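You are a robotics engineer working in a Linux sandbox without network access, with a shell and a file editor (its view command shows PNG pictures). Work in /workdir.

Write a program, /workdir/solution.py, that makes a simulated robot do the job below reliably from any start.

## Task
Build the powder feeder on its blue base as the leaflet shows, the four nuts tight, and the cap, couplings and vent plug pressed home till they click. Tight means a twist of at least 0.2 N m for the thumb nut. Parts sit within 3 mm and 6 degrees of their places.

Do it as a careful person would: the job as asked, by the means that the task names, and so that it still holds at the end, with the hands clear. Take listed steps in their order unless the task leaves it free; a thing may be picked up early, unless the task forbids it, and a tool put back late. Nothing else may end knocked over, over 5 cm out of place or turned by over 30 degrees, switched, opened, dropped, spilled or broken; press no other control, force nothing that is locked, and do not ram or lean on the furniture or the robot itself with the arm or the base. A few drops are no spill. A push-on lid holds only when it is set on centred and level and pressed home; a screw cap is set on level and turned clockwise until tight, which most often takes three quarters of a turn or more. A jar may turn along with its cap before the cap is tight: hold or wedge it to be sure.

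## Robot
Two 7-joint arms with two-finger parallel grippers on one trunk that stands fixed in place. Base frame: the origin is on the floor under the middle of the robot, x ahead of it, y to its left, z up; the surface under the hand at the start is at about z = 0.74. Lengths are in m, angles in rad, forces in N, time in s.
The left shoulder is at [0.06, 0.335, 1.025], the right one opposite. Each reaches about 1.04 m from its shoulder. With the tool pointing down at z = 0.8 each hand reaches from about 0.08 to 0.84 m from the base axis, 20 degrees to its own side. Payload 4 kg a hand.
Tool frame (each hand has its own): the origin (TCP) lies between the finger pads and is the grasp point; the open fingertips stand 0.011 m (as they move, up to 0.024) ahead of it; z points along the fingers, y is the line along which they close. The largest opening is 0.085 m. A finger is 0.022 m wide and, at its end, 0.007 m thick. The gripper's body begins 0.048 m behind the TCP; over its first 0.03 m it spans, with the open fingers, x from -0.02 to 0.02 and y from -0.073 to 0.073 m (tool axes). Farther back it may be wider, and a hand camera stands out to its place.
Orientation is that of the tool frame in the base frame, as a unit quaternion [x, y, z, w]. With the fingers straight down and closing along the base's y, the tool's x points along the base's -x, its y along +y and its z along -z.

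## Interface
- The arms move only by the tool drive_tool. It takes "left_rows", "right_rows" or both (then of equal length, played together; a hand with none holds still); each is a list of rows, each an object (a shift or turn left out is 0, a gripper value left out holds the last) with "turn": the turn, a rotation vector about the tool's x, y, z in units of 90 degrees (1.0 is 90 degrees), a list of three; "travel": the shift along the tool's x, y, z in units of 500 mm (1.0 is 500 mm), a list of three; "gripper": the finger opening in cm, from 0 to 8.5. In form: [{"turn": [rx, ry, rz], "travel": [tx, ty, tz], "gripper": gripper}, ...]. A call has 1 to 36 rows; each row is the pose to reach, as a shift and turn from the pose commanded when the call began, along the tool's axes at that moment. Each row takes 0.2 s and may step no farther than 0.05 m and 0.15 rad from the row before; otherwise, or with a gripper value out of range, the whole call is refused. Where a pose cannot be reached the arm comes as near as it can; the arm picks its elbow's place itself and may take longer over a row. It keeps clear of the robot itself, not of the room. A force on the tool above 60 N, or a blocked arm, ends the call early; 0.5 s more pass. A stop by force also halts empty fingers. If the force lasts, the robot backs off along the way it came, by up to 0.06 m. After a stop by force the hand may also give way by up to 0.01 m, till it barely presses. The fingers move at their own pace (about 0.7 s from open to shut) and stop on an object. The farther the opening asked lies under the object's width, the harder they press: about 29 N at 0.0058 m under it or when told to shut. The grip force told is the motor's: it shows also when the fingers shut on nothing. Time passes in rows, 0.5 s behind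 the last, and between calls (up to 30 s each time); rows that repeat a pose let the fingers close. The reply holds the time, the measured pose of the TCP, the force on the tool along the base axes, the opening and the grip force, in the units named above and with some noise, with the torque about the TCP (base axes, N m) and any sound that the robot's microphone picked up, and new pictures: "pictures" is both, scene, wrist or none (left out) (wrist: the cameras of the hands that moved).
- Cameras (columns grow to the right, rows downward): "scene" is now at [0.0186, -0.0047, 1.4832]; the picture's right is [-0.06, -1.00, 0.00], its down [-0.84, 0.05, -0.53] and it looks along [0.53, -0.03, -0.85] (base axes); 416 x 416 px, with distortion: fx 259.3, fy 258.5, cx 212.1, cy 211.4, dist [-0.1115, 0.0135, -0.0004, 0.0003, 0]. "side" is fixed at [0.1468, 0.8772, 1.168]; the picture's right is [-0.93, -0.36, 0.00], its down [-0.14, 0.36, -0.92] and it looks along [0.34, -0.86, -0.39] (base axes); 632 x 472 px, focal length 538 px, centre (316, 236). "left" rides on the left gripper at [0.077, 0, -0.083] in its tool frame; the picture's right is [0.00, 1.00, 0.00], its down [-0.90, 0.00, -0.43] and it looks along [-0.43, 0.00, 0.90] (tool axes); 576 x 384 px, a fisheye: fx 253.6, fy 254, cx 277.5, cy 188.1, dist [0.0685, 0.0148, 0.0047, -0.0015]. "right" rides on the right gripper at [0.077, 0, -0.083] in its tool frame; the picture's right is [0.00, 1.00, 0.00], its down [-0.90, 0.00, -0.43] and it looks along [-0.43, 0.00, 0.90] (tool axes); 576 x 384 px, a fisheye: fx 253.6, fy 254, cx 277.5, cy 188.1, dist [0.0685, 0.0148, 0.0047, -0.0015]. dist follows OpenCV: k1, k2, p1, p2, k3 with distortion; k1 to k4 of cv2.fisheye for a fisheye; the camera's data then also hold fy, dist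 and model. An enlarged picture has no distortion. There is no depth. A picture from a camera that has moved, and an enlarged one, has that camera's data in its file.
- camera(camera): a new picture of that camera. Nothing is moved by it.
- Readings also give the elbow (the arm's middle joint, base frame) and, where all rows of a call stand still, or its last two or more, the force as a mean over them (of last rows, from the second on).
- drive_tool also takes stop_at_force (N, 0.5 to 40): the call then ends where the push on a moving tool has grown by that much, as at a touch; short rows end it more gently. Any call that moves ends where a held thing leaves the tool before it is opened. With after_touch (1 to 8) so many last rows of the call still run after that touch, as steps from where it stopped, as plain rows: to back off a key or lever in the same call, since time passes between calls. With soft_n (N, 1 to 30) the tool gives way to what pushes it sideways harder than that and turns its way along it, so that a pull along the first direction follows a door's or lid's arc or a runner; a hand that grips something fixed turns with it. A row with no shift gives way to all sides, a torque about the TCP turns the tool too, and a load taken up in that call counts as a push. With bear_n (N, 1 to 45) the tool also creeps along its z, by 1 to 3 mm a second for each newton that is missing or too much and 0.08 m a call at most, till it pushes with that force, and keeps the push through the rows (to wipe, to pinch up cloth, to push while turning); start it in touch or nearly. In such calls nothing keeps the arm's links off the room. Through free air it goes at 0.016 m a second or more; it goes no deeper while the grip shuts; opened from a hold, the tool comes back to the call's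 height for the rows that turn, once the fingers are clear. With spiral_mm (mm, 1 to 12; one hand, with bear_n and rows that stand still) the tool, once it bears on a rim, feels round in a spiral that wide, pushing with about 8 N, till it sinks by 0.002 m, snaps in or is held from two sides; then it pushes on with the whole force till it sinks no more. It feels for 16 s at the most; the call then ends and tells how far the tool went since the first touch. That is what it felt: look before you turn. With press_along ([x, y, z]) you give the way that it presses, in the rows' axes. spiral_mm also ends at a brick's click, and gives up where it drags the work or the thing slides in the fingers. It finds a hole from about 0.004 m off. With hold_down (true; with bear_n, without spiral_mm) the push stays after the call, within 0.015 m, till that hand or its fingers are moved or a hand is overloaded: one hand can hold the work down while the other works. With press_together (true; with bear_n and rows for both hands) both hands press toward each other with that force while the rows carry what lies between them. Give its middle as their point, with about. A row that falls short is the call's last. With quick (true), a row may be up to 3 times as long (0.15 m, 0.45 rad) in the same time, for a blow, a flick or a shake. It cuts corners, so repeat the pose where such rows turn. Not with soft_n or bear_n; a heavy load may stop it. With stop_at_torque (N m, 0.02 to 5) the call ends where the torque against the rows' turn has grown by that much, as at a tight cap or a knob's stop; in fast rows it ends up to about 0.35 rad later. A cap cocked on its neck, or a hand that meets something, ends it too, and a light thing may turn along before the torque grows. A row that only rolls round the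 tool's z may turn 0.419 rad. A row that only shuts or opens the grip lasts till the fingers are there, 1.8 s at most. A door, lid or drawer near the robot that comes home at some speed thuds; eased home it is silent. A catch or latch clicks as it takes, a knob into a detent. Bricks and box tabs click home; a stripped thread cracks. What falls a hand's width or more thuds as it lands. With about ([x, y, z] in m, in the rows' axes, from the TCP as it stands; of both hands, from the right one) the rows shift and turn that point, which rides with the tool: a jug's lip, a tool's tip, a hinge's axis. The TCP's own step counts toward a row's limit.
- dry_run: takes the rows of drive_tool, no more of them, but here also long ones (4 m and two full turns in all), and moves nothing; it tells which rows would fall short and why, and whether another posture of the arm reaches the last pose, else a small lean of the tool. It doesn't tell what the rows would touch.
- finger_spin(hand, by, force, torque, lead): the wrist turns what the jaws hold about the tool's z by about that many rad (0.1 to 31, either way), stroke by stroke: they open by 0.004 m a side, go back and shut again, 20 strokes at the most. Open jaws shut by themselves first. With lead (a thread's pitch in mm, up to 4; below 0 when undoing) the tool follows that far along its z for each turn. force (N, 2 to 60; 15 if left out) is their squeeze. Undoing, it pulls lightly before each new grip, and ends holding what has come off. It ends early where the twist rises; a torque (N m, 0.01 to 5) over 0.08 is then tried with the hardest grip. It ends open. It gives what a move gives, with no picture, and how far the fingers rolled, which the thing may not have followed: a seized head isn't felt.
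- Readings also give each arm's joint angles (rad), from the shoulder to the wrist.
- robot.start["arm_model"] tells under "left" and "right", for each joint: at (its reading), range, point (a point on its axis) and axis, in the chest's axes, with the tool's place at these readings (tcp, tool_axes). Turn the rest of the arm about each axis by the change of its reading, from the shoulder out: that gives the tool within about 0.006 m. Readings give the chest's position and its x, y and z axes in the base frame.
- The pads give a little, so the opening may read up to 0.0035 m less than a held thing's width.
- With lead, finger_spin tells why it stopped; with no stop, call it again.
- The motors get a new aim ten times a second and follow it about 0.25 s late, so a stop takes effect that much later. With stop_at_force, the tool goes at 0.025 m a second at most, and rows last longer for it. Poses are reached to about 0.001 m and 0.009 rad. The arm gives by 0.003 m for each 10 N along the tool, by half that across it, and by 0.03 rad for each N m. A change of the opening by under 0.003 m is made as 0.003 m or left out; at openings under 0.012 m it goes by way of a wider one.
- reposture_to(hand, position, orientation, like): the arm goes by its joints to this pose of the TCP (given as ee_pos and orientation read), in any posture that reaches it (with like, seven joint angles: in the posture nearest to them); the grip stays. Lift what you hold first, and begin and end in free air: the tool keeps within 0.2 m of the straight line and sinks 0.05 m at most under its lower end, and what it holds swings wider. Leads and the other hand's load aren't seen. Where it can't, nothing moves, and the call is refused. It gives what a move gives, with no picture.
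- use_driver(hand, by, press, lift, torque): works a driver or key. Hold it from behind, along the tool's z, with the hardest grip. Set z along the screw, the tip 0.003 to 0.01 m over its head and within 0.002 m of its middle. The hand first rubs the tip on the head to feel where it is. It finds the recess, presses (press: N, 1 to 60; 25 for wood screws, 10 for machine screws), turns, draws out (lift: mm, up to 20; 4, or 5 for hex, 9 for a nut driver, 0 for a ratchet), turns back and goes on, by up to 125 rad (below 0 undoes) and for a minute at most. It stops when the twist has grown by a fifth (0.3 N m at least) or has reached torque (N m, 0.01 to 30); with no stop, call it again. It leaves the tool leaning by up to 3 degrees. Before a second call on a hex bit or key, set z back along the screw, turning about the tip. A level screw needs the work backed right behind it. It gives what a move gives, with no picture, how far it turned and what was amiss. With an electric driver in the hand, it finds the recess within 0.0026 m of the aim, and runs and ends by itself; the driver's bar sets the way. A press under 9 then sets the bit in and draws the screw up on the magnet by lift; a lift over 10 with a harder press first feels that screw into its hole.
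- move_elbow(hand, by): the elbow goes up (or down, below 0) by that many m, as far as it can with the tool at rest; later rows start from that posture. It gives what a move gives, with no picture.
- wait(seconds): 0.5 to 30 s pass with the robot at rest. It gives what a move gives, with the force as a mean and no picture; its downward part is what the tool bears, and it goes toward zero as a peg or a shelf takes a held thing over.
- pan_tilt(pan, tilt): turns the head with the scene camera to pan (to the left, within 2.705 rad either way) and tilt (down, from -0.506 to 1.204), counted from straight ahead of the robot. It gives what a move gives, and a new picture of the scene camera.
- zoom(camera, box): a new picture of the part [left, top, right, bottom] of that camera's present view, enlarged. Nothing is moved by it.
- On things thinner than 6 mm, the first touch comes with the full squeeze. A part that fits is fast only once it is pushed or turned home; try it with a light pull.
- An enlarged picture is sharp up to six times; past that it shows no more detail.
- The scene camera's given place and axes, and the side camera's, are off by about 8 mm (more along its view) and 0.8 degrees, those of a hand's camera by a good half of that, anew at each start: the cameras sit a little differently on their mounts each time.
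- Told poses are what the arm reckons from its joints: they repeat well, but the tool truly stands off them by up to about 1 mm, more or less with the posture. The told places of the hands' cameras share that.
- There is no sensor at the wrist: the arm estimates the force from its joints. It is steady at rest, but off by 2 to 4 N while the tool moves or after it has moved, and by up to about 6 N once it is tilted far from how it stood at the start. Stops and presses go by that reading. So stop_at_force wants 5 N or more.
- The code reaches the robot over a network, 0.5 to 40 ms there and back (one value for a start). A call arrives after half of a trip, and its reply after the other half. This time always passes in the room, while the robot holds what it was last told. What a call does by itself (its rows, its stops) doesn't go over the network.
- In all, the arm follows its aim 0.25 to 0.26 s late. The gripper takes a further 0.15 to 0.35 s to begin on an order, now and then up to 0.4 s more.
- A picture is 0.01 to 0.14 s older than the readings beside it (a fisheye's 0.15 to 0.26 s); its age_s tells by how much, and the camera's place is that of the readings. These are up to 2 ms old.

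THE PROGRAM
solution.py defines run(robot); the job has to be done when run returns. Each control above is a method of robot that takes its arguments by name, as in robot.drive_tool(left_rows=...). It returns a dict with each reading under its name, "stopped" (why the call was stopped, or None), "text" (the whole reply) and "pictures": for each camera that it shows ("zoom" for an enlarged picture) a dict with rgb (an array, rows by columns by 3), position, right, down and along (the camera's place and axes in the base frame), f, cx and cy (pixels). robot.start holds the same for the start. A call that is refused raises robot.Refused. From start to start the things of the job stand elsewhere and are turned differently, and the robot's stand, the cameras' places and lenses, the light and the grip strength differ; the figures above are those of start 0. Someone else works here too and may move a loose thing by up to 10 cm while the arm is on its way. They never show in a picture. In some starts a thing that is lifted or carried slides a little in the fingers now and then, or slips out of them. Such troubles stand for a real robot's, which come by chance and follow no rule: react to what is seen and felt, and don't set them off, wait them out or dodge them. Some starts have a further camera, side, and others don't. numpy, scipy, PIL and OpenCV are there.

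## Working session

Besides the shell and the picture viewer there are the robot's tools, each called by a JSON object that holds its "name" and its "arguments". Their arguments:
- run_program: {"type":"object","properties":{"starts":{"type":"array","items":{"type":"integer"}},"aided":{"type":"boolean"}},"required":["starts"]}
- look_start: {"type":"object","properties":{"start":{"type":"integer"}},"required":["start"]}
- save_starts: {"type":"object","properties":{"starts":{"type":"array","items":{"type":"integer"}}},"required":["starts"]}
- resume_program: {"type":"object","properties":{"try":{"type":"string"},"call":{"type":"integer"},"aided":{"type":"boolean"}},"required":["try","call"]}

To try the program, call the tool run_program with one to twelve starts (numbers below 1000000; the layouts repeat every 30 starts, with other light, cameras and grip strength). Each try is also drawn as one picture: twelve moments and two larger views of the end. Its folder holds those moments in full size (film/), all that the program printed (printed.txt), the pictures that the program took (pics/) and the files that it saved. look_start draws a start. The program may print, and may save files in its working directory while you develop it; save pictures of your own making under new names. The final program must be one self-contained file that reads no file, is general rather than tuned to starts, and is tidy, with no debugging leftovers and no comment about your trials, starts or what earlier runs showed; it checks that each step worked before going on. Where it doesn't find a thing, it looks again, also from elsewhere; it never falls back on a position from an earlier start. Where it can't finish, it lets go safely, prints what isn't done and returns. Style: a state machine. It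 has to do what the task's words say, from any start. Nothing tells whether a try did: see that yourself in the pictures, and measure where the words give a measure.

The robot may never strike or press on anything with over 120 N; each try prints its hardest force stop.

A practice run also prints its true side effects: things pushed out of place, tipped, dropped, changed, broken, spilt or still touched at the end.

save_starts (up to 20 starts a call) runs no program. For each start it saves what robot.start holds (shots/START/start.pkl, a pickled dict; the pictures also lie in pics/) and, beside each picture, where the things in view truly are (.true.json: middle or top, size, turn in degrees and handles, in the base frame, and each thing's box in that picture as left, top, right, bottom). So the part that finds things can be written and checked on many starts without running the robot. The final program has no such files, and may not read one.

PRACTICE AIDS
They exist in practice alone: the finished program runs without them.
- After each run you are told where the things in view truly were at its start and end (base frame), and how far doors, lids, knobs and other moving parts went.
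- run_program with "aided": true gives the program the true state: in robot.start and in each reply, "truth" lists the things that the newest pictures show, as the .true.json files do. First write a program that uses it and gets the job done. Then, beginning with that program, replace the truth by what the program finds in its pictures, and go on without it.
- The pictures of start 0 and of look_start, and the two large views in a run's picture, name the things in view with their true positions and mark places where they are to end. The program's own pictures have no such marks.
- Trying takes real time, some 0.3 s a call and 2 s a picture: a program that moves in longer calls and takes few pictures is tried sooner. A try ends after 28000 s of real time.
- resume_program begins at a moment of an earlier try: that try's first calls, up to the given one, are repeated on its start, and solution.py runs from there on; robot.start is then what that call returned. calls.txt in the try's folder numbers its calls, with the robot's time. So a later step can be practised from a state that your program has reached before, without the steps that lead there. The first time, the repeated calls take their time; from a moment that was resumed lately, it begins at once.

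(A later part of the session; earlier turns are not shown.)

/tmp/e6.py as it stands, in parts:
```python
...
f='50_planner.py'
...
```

View /tmp/end030b.png

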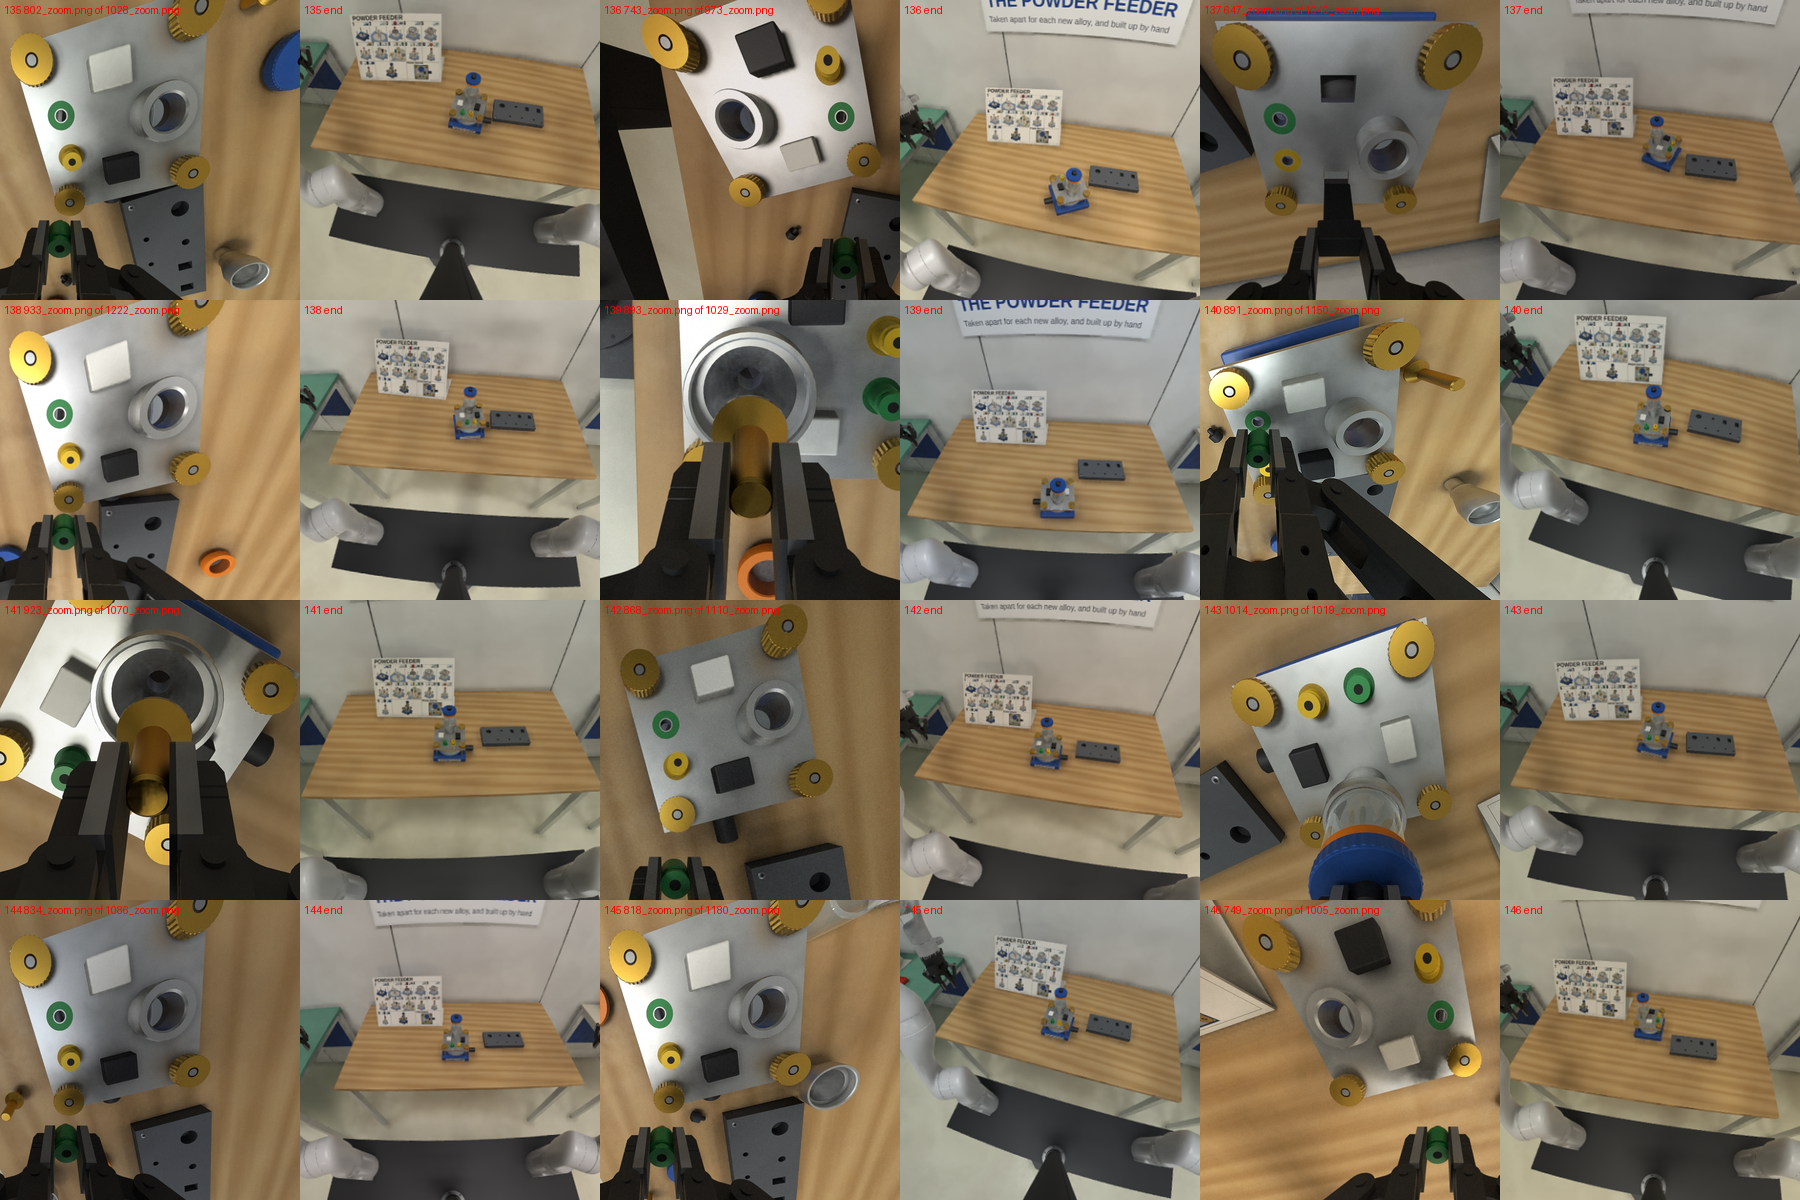

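{"name": "run_program", "arguments": {"starts": [147,148,149,150,151,152,161,183]}}

```text
start 147: the program ran to its end; ended at 1921 s after 951 calls; force stops 0; side effects: none; picture: runs/031_start147/film.png
truly, at the start (base frame, m): feeder drive base middle [0.492, 0.07, 0.793], turned -175.0 degrees; glide ring middle [0.525, 0.493, 0.745], turned -46.0 degrees; metering disc middle [0.256, 0.432, 0.749], turned 157.0 degrees; chamber ring middle [0.546, 0.234, 0.766], turned -99.0 degrees; chamber cover middle [0.329, 0.255, 0.756], turned -65.0 degrees; white spreader shoe middle [0.265, -0.114, 0.767], turned 15.0 degrees; black suction shoe middle [0.658, -0.17, 0.767], turned -137.0 degrees; hopper funnel middle [0.27, -0.356, 0.768], turned -94.0 degrees; stirrer cone middle [0.321, 0.061, 0.776], turned 162.0 degrees; sight tube middle [0.515, 0.416, 0.768], turned 76.0 degrees; powder sieve middle [0.332, -0.098, 0.75], turned 138.0 degrees; hopper lid middle [0.272, -0.191, 0.75], turned 92.0 degrees; red hub cap middle [0.6, -0.22, 0.747], turned 37.0 degrees; thumb nut middle [0.574, -0.065, 0.747], turned -160.0 degrees; thumb nut middle [0.359, -0.03, 0.747], turned -11.0 degrees; thumb nut middle [0.485, -0.38, 0.747], turned -91.0 degrees
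truly, at the end (base frame, m): feeder drive base middle [0.492, 0.07, 0.793], turned -175.0 degrees; glide ring middle [0.51, 0.072, 0.78], turned -160.0 degrees; metering disc middle [0.51, 0.071, 0.794], turned 95.0 degrees; chamber ring middle [0.51, 0.071, 0.796], turned -139.0 degrees; chamber cover middle [0.51, 0.071, 0.838], turned -175.0 degrees; white spreader shoe middle [0.546, 0.078, 0.819], turned 7.0 degrees; black suction shoe middle [0.474, 0.072, 0.819], turned 4.0 degrees; hopper funnel middle [0.513, 0.042, 0.863], turned 13.0 degrees; stirrer cone middle [0.513, 0.042, 0.878], turned 137.0 degrees; sight tube middle [0.513, 0.042, 0.909], turned 52.0 degrees; powder sieve middle [0.513, 0.042, 0.937], turned 174.0 degrees; hopper lid middle [0.513, 0.042, 0.949], turned -173.0 degrees; red hub cap middle [0.51, 0.071, 0.812], turned 73.0 degrees; thumb nut middle [0.559, 0.13, 0.839], turned -136.0 degrees; thumb nut middle [0.46, 0.013, 0.839], turned -31.0 degrees; thumb nut middle [0.451, 0.12, 0.839], turned -66.0 degrees
The feeder is built.

start 148: the program ran to its end; ended at 2064 s after 1021 calls; force stops 0; side effects: none; picture: runs/031_start148/film.png
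truly, at the start (base frame, m): feeder drive base middle [0.538, 0.031, 0.793], turned 3.0 degrees; glide ring middle [0.518, 0.382, 0.745], turned 118.0 degrees; metering disc middle [0.551, 0.504, 0.749], turned 108.0 degrees; chamber ring middle [0.673, 0.208, 0.766], turned 109.0 degrees; chamber cover middle [0.456, 0.238, 0.756], turned 14.0 degrees; white spreader shoe middle [0.809, -0.252, 0.767], turned 115.0 degrees; black suction shoe middle [0.39, -0.159, 0.767], turned -119.0 degrees; hopper funnel middle [0.671, -0.413, 0.768], turned 172.0 degrees; stirrer cone middle [0.47, -0.13, 0.776], turned 62.0 degrees; sight tube middle [0.668, 0.403, 0.768], turned 147.0 degrees; powder sieve middle [0.388, -0.038, 0.75], turned -29.0 degrees; hopper lid middle [0.559, -0.182, 0.75], turned -149.0 degrees; red hub cap middle [0.716, 0.078, 0.747], turned -50.0 degrees; thumb nut middle [0.376, 0.057, 0.747], turned 128.0 degrees; thumb nut middle [0.402, -0.219, 0.747], turned -172.0 degrees; thumb nut middle [0.53, -0.321, 0.747], turned 107.0 degrees
truly, at the end (base frame, m): feeder drive base middle [0.538, 0.031, 0.793], turned 3.0 degrees; glide ring middle [0.52, 0.03, 0.78], turned 46.0 degrees; metering disc middle [0.52, 0.03, 0.794], turned 3.0 degrees; chamber ring middle [0.52, 0.03, 0.796], turned 52.0 degrees; chamber cover middle [0.52, 0.03, 0.838], turned 3.0 degrees; white spreader shoe middle [0.484, 0.024, 0.819], turned -178.0 degrees; black suction shoe middle [0.556, 0.027, 0.819], turned -176.0 degrees; hopper funnel middle [0.519, 0.06, 0.863], turned -140.0 degrees; stirrer cone middle [0.519, 0.06, 0.878], turned 65.0 degrees; sight tube middle [0.519, 0.06, 0.909], turned 105.0 degrees; powder sieve middle [0.519, 0.06, 0.937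], turned 63.0 degrees; hopper lid middle [0.519, 0.06, 0.949], turned -117.0 degrees; red hub cap middle [0.52, 0.03, 0.812], turned -108.0 degrees; thumb nut middle [0.469, -0.027, 0.839], turned 115.0 degrees; thumb nut middle [0.464, 0.081, 0.839], turned -180.0 degrees; thumb nut middle [0.571, 0.087, 0.839], turned 56.0 degrees
The feeder is built.

start 149: the program ran to its end; ended at 2027 s after 998 calls; force stops 0; side effects: none; picture: runs/031_start149/film.png
truly, at the start (base frame, m): feeder drive base middle [0.478, 0.096, 0.793], turned -155.0 degrees; glide ring middle [0.528, 0.437, 0.745], turned 33.0 degrees; metering disc middle [0.413, 0.482, 0.749], turned 169.0 degrees; chamber ring middle [0.698, 0.308, 0.766], turned 74.0 degrees; chamber cover middle [0.471, 0.294, 0.756], turned -82.0 degrees; white spreader shoe middle [0.47, -0.219, 0.767], turned -98.0 degrees; black suction shoe middle [0.735, -0.221, 0.767], turned -75.0 degrees; hopper funnel middle [0.826, -0.274, 0.768], turned 95.0 degrees; stirrer cone middle [0.684, -0.018, 0.776], turned 7.0 degrees; sight tube middle [0.608, 0.482, 0.768], turned -7.0 degrees; powder sieve middle [0.77, 0.115, 0.75], turned 97.0 degrees; hopper lid middle [0.779, -0.119, 0.75], turned 50.0 degrees; red hub cap middle [0.581, 0.282, 0.747], turned 70.0 degrees; thumb nut middle [0.663, 0.032, 0.747], turned 63.0 degrees; thumb nut middle [0.641, 0.117, 0.747], turned 30.0 degrees; thumb nut middle [0.493, -0.053, 0.747], turned 22.0 degrees
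truly, at the end (base frame, m): feeder drive base middle [0.478, 0.096, 0.793], turned -155.0 degrees; glide ring middle [0.495, 0.104, 0.78], turned -32.0 degrees; metering disc middle [0.495, 0.103, 0.794], turned 115.0 degrees; chamber ring middle [0.494, 0.104, 0.796], turned 38.0 degrees; chamber cover middle [0.495, 0.103, 0.838], turned -155.0 degrees; white spreader shoe middle [0.526, 0.122, 0.819], turned 23.0 degrees; black suction shoe middle [0.461, 0.092, 0.819], turned 25.0 degrees; hopper funnel middle [0.508, 0.077, 0.863], turned 179.0 degrees; stirrer cone middle [0.508, 0.077, 0.878], turned 31.0 degrees; sight tube middle [0.508, 0.077, 0.909], turned -43.0 degrees; powder sieve middle [0.508, 0.076, 0.937], turned 76.0 degrees; hopper lid middle [0.509, 0.077, 0.949], turned 74.0 degrees; red hub cap middle [0.495, 0.103, 0.812], turned 51.0 degrees; thumb nut middle [0.423, 0.13, 0.839], turned 13.0 degrees; thumb nut middle [0.521, 0.175, 0.839], turned -5.0 degrees; thumb nut middle [0.468, 0.032, 0.839], turned -101.0 degrees
The feeder is built.

start 150: the program ran to its end; ended at 1913 s after 955 calls; force stops 0; side effects: none; picture: runs/031_start150/film.png
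truly, at the start (base frame, m): feeder drive base middle [0.418, -0.099, 0.793], turned 4.0 degrees; glide ring middle [0.378, 0.251, 0.745], turned 87.0 degrees; metering disc middle [0.336, 0.384, 0.749], turned -155.0 degrees; chamber ring middle [0.514, 0.247, 0.766], turned 96.0 degrees; chamber cover middle [0.484, 0.071, 0.756], turned -84.0 degrees; white spreader shoe middle [0.549, -0.036, 0.767], turned 12.0 degrees; black suction shoe middle [0.638, -0.089, 0.767], turned 132.0 degrees; hopper funnel middle [0.579, -0.536, 0.768], turned 176.0 degrees; stirrer cone middle [0.603, 0.004, 0.776], turned -147.0 degrees; sight tube middle [0.547, 0.363, 0.768], turned -105.0 degrees; powder sieve middle [0.457, -0.507, 0.75], turned -44.0 degrees; hopper lid middle [0.711, -0.313, 0.75], turned 27.0 degrees; red hub cap middle [0.31, 0.04, 0.747], turned -86.0 degrees; thumb nut middle [0.47, -0.305, 0.747], turned -135.0 degrees; thumb nut middle [0.307, -0.241, 0.747], turned 141.0 degrees; thumb nut middle [0.289, -0.161, 0.747], turned -4.0 degrees
truly, at the end (base frame, m): feeder drive base middle [0.418, -0.099, 0.793], turned 4.0 degrees; glide ring middle [0.4, -0.101, 0.78], turned 30.0 degrees; metering disc middle [0.4, -0.101, 0.794], turned -176.0 degrees; chamber ring middle [0.4, -0.1, 0.796], turned 70.0 degrees; chamber cover middle [0.4, -0.101, 0.838], turned 4.0 degrees; white spreader shoe middle [0.364, -0.107, 0.819], turned 2.0 degrees; black suction shoe middle [0.436, -0.103, 0.819], turned -178.0 degrees; hopper funnel middle [0.398, -0.071, 0.863], turned -135.0 degrees; stirrer cone middle [0.398, -0.071, 0.878], turned -143.0 degrees; sight tube middle [0.398, -0.071, 0.909], turned -146.0 degrees; powder sieve middle [0.398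, -0.071, 0.937], turned 4.0 degrees; hopper lid middle [0.398, -0.071, 0.949], turned 61.0 degrees; red hub cap middle [0.4, -0.1, 0.812], turned -96.0 degrees; thumb nut middle [0.45, -0.043, 0.839], turned -166.0 degrees; thumb nut middle [0.35, -0.158, 0.839], turned 128.0 degrees; thumb nut middle [0.343, -0.05, 0.839], turned 32.0 degrees
The feeder is built.

start 151: the program ran to its end; ended at 2026 s after 982 calls; force stops 0; side effects: none; picture: runs/031_start151/film.png
truly, at the start (base frame, m): feeder drive base middle [0.595, 0.018, 0.793], turned -90.0 degrees; glide ring middle [0.603, 0.367, 0.745], turned -93.0 degrees; metering disc middle [0.448, 0.375, 0.749], turned 72.0 degrees; chamber ring middle [0.664, 0.237, 0.766], turned 83.0 degrees; chamber cover middle [0.467, 0.225, 0.756], turned -92.0 degrees; white spreader shoe middle [0.498, -0.354, 0.767], turned -150.0 degrees; black suction shoe middle [0.413, -0.235, 0.767], turned -164.0 degrees; hopper funnel middle [0.726, -0.002, 0.768], turned 11.0 degrees; stirrer cone middle [0.475, -0.019, 0.776], turned 80.0 degrees; sight tube middle [0.679, 0.394, 0.768], turned 46.0 degrees; powder sieve middle [0.852, -0.252, 0.75], turned 51.0 degrees; hopper lid middle [0.495, -0.273, 0.75], turned 168.0 degrees; red hub cap middle [0.485, -0.184, 0.747], turned -43.0 degrees; thumb nut middle [0.504, -0.116, 0.747], turned 130.0 degrees; thumb nut middle [0.46, 0.057, 0.747], turned 74.0 degrees; thumb nut middle [0.391, -0.132, 0.747], turned -120.0 degrees
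truly, at the end (base frame, m): feeder drive base middle [0.595, 0.018, 0.793], turned -90.0 degrees; glide ring middle [0.596, 0.036, 0.78], turned -93.0 degrees; metering disc middle [0.596, 0.036, 0.794], turned -1.0 degrees; chamber ring middle [0.596, 0.036, 0.796], turned 97.0 degrees; chamber cover middle [0.596, 0.036, 0.838], turned -90.0 degrees; white spreader shoe middle [0.593, 0.072, 0.819], turned -90.0 degrees; black suction shoe middle [0.592, 0.0, 0.819], turned -91.0 degrees; hopper funnel middle [0.626, 0.036, 0.863], turned 41.0 degrees; stirrer cone middle [0.626, 0.036, 0.878], turned 95.0 degrees; sight tube middle [0.626, 0.036, 0.909], turned 15.0 degrees; powder sieve middle [0.627, 0.037, 0.937], turned 126.0 degrees; hopper lid middle [0.627, 0.037, 0.949], turned 77.0 degrees; red hub cap middle [0.596, 0.036, 0.812], turned -11.0 degrees; thumb nut middle [0.542, 0.09, 0.839], turned 109.0 degrees; thumb nut middle [0.541, -0.018, 0.839], turned -59.0 degrees; thumb nut middle [0.65, 0.09, 0.839], turned -133.0 degrees
The feeder is built.

start 152: the program ran to its end; ended at 2080 s after 973 calls; force stops 0; side effects: none; picture: runs/031_start152/film.png
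truly, at the start (base frame, m): feeder drive base middle [0.535, 0.082, 0.793], turned -90.0 degrees; glide ring middle [0.493, 0.4, 0.745], turned 1.0 degrees; metering disc middle [0.642, 0.544, 0.749], turned -139.0 degrees; chamber ring middle [0.611, 0.283, 0.766], turned -118.0 degrees; chamber cover middle [0.433, 0.268, 0.756], turned 96.0 degrees; white spreader shoe middle [0.729, -0.248, 0.767], turned -45.0 degrees; black suction shoe middle [0.497, -0.079, 0.767], turned -39.0 degrees; hopper funnel middle [0.831, -0.049, 0.768], turned 54.0 degrees; stirrer cone middle [0.484, -0.192, 0.776], turned -87.0 degrees; sight tube middle [0.42, 0.558, 0.768], turned 126.0 degrees; powder sieve middle [0.37, -0.203, 0.75], turned 8.0 degrees; hopper lid middle [0.401, -0.096, 0.75], turned 34.0 degrees; red hub cap middle [0.669, 0.111, 0.747], turned 146.0 degrees; thumb nut middle [0.42, 0.129, 0.747], turned -104.0 degrees; thumb nut middle [0.378, 0.079, 0.747], turned 171.0 degrees; thumb nut middle [0.499, -0.361, 0.747], turned 116.0 degrees
truly, at the end (base frame, m): feeder drive base middle [0.535, 0.082, 0.793], turned -90.0 degrees; glide ring middle [0.535, 0.1, 0.78], turned 16.0 degrees; metering disc middle [0.535, 0.1, 0.794], turned -179.0 degrees; chamber ring middle [0.534, 0.1, 0.796], turned -102.0 degrees; chamber cover middle [0.535, 0.1, 0.838], turned -90.0 degrees; white spreader shoe middle [0.531, 0.136, 0.819], turned -90.0 degrees; black suction shoe middle [0.531, 0.065, 0.819], turned 89.0 degrees; hopper funnel middle [0.565, 0.101, 0.863], turned 130.0 degrees; stirrer cone middle [0.565, 0.101, 0.878], turned -162.0 degrees; sight tube middle [0.564, 0.101, 0.909], turned 81.0 degrees; powder sieve middle [0.564, 0.101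, 0.937], turned 53.0 degrees; hopper lid middle [0.565, 0.1, 0.949], turned 64.0 degrees; red hub cap middle [0.535, 0.1, 0.812], turned 146.0 degrees; thumb nut middle [0.589, 0.154, 0.839], turned 5.0 degrees; thumb nut middle [0.481, 0.154, 0.839], turned 145.0 degrees; thumb nut middle [0.481, 0.046, 0.839], turned 138.0 degrees
Setback in pick: the green coupling is not seen where it was
Setback in inspect: the green coupling is not where it was
The feeder is built.

start 161: the program ran to its end; ended at 2124 s after 1101 calls; force stops 0; side effects: none; picture: runs/031_start161/film.png
truly, at the start (base frame, m): feeder drive base middle [0.484, -0.057, 0.793], turned 101.0 degrees; glide ring middle [0.52, 0.344, 0.745], turned -74.0 degrees; metering disc middle [0.293, 0.259, 0.749], turned 32.0 degrees; chamber ring middle [0.544, 0.19, 0.766], turned -80.0 degrees; chamber cover middle [0.293, 0.073, 0.756], turned -92.0 degrees; white spreader shoe middle [0.628, -0.334, 0.767], turned -77.0 degrees; black suction shoe middle [0.544, -0.476, 0.767], turned -117.0 degrees; hopper funnel middle [0.31, -0.483, 0.768], turned -179.0 degrees; stirrer cone middle [0.262, -0.12, 0.776], turned 133.0 degrees; sight tube middle [0.364, 0.402, 0.768], turned -51.0 degrees; powder sieve middle [0.631, -0.196, 0.75], turned 167.0 degrees; hopper lid middle [0.715, -0.357, 0.75], turned 53.0 degrees; red hub cap middle [0.603, 0.077, 0.747], turned -89.0 degrees; thumb nut middle [0.303, -0.385, 0.747], turned -13.0 degrees; thumb nut middle [0.373, -0.33, 0.747], turned 143.0 degrees; thumb nut middle [0.335, -0.067, 0.747], turned 118.0 degrees
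truly, at the end (base frame, m): feeder drive base middle [0.484, -0.057, 0.793], turned 101.0 degrees; glide ring middle [0.488, -0.075, 0.78], turned -139.0 degrees; metering disc middle [0.488, -0.075, 0.794], turned 14.0 degrees; chamber ring middle [0.488, -0.075, 0.796], turned -129.0 degrees; chamber cover middle [0.488, -0.075, 0.838], turned 100.0 degrees; white spreader shoe middle [0.498, -0.109, 0.819], turned -80.0 degrees; black suction shoe middle [0.485, -0.038, 0.819], turned -80.0 degrees; hopper funnel middle [0.458, -0.081, 0.863], turned -123.0 degrees; stirrer cone middle [0.458, -0.081, 0.878], turned 113.0 degrees; sight tube middle [0.459, -0.08, 0.909], turned -115.0 degrees; powder sieve middle [0.459, -0.08, 0.937], turned 177.0 degrees; hopper lid middle [0.459, -0.08, 0.949], turned 93.0 degrees; red hub cap middle [0.488, -0.075, 0.812], turned -124.0 degrees; thumb nut middle [0.531, -0.012, 0.839], turned -32.0 degrees; thumb nut middle [0.445, -0.138, 0.839], turned 111.0 degrees; thumb nut middle [0.551, -0.118, 0.839], turned 169.0 degrees
Setback in align: the green coupling slipped out of the fingers
Setback in pick: the vent plug slipped out of the fingers
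The feeder is built.

start 183: the program ran to its end; ended at 2051 s after 994 calls; force stops 0; side effects: none; picture: runs/031_start183/film.png
truly, at the start (base frame, m): feeder drive base middle [0.575, -0.072, 0.793], turned -90.0 degrees; glide ring middle [0.687, 0.388, 0.745], turned 40.0 degrees; metering disc middle [0.454, 0.299, 0.749], turned 32.0 degrees; chamber ring middle [0.66, 0.191, 0.766], turned -100.0 degrees; chamber cover middle [0.493, 0.129, 0.756], turned -84.0 degrees; white spreader shoe middle [0.797, -0.095, 0.767], turned 115.0 degrees; black suction shoe middle [0.582, -0.31, 0.767], turned -40.0 degrees; hopper funnel middle [0.42, -0.042, 0.768], turned 174.0 degrees; stirrer cone middle [0.505, -0.285, 0.776], turned 66.0 degrees; sight tube middle [0.71, -0.005, 0.768], turned -2.0 degrees; powder sieve middle [0.436, -0.384, 0.75], turned -119.0 degrees; hopper lid middle [0.552, -0.375, 0.75], turned -91.0 degrees; red hub cap middle [0.381, -0.144, 0.747], turned 138.0 degrees; thumb nut middle [0.525, -0.219, 0.747], turned 87.0 degrees; thumb nut middle [0.747, -0.114, 0.747], turned 172.0 degrees; thumb nut middle [0.514, -0.472, 0.747], turned 5.0 degrees
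truly, at the end (base frame, m): feeder drive base middle [0.575, -0.072, 0.793], turned -90.0 degrees; glide ring middle [0.575, -0.054, 0.78], turned -35.0 degrees; metering disc middle [0.576, -0.054, 0.794], turned -93.0 degrees; chamber ring middle [0.575, -0.053, 0.796], turned -158.0 degrees; chamber cover middle [0.575, -0.054, 0.838], turned -90.0 degrees; white spreader shoe middle [0.571, -0.018, 0.819], turned 91.0 degrees; black suction shoe middle [0.571, -0.09, 0.819], turned -92.0 degrees; hopper funnel middle [0.605, -0.054, 0.863], turned 141.0 degrees; stirrer cone middle [0.605, -0.054, 0.878], turned 66.0 degrees; sight tube middle [0.606, -0.054, 0.909], turned 28.0 degrees; powder sieve middle [0.606, -0.054, 0.937], turned -30.0 degrees; hopper lid middle [0.606, -0.054, 0.949], turned -76.0 degrees; red hub cap middle [0.575, -0.054, 0.812], turned 180.0 degrees; thumb nut middle [0.522, 0.0, 0.839], turned 85.0 degrees; thumb nut middle [0.521, -0.108, 0.839], turned 175.0 degrees; thumb nut middle [0.629, -0.108, 0.839], turned 0.0 degrees
The feeder is built.
```

```bash
cd /workdir; python - <<'E'
from PIL import Image, ImageDraw
import glob
T=300
S=[147,148,149,150,151,152,161,183]
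M=Image.new('RGB',(T*6,T*4))
for i,s in enumerate(S):
    fs=sorted(glob.glob(f'runs/031_start{s}/pics/*_zoom.png'),key=lambda f:int(f.split('/')[-1].split('_')[0]))
    ims=[Image.open(f).convert('RGB') for f in (fs[-3],fs[-1])]
    ims.append(Image.open(glob.glob(f'runs/031_start{s}/film/11_*.png')[0]).convert('RGB').crop((170,40,470,340)))
    for k,im in enumerate(ims):
        im=im.resize((T,T),Image.LANCZOS); ImageDraw.Draw(im).text((4,4),str(s),fill=(255,0,0))
        M.paste(im,((i%2*3+k)*T,i//2*T))
M.save('/tmp/end031.png')
E
cmp solution.py runs/031_start183/solution.py && echo "solution.py is the file that was run"; cat runs/03[01]_start*/printed.txt | sort | uniq -c | sort -rn; grep -l slipped runs/03[01]_start*/printed.txt; grep -l "where it was" runs/03[01]_start*/printed.txt
```

```text
solution.py is the file that was run
     20 The feeder is built.
      3 Setback in pick: the stirrer slipped out of the fingers
      3 Setback in inspect: the nut is not where it was
      2 Setback in pick: the nut is not seen where it was
      2 Setback in align: the nut slipped out of the fingers
      1 Setback in pick: the vent plug slipped out of the fingers
      1 Setback in pick: the vent plug is not seen where it was
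      1 Setback in pick: the green coupling is not seen where it was
      1 Setback in pick: the cover is not seen where it was
      1 Setback in inspect: the green coupling is not where it was
      1 Setback in inspect: the cover is not where it was
      1 Setback in insert: the vent plug slipped out of the fingers
      1 Setback in align: the stirrer slipped out of the fingers
      1 Setback in align: the lid slipped out of the fingers
      1 Setback in align: the green coupling slipped out of the fingers
      1 Setback in align: the disc slipped out of the fingers
runs/030_start138/printed.txt
runs/030_start140/printed.txt
runs/030_start141/printed.txt
runs/030_start145/printed.txt
runs/031_start161/printed.txt
runs/030_start135/printed.txt
runs/030_start138/printed.txt
runs/030_start139/printed.txt
runs/030_start140/printed.txt
runs/030_start141/printed.txt
runs/031_start152/printed.txt
```

View /tmp/end031.png

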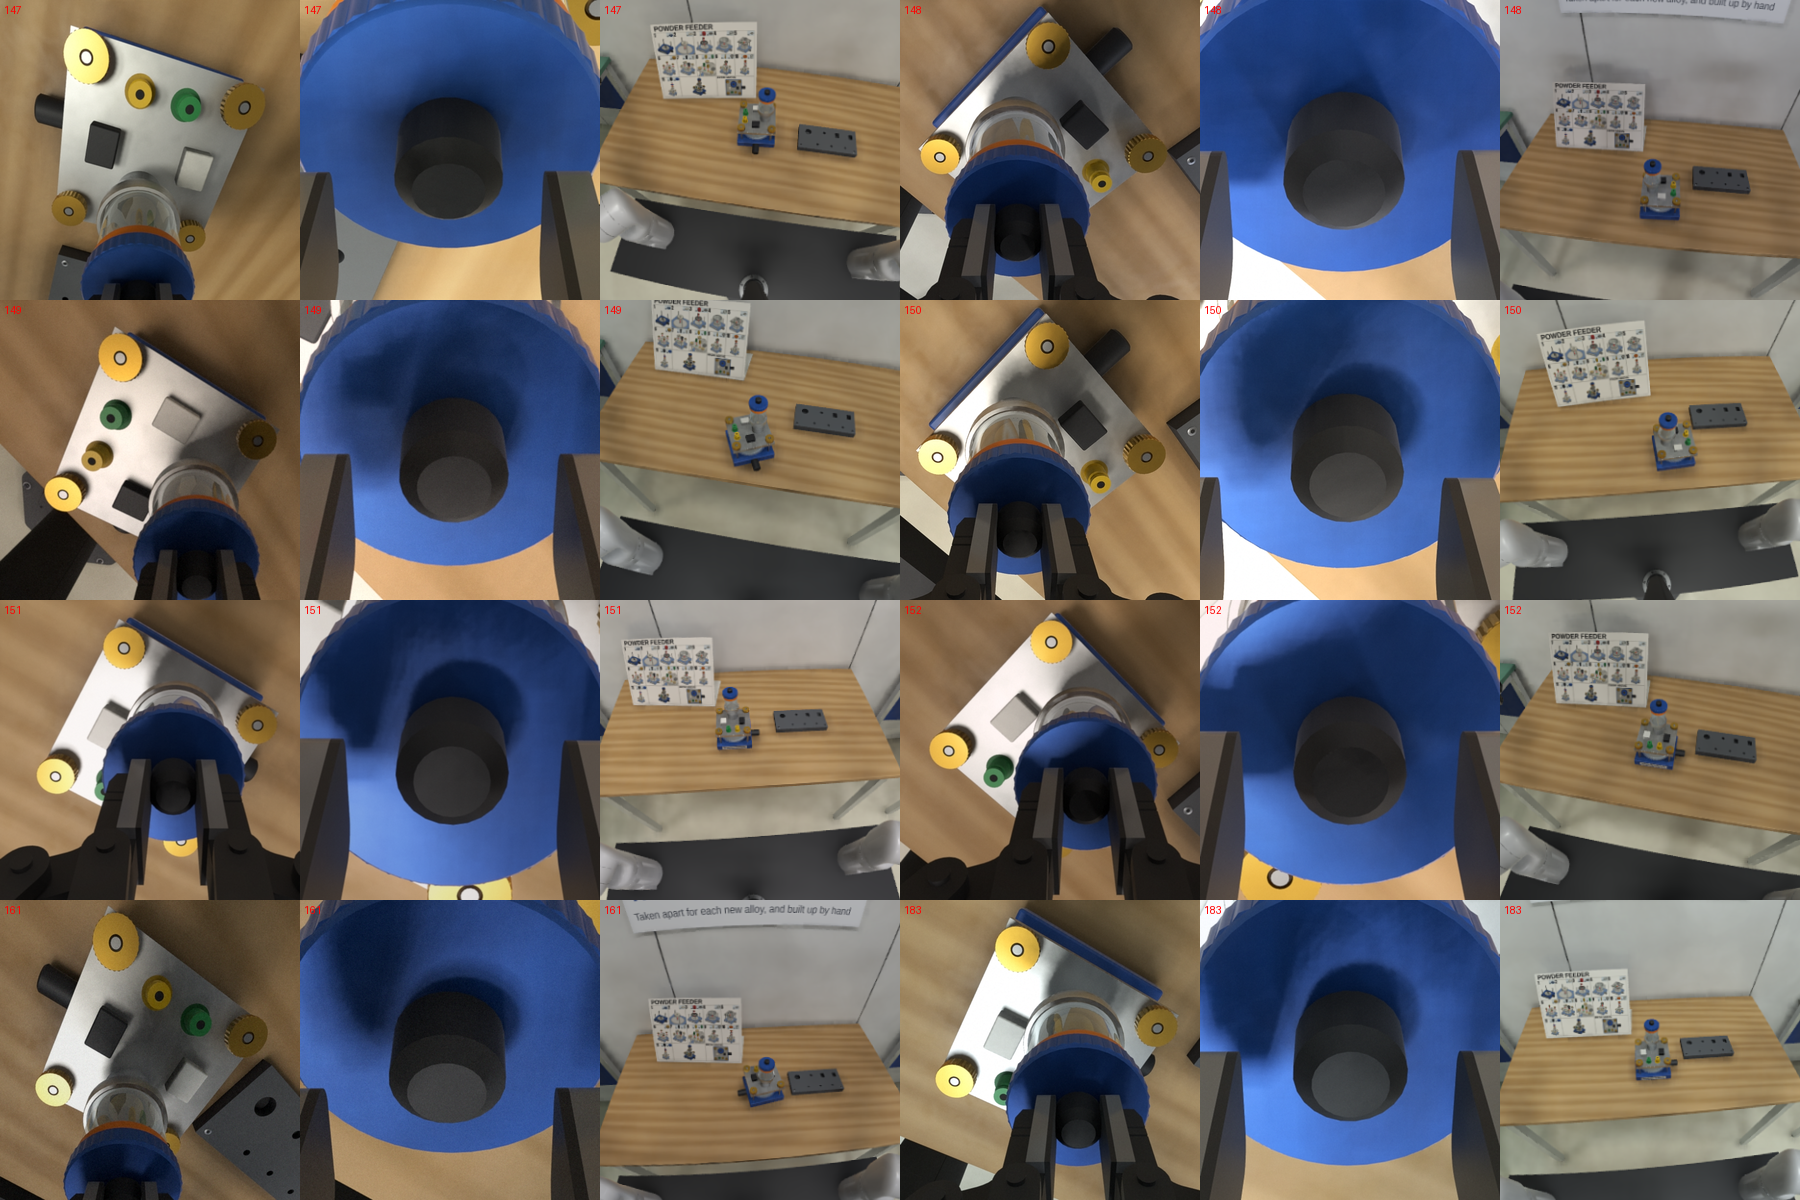

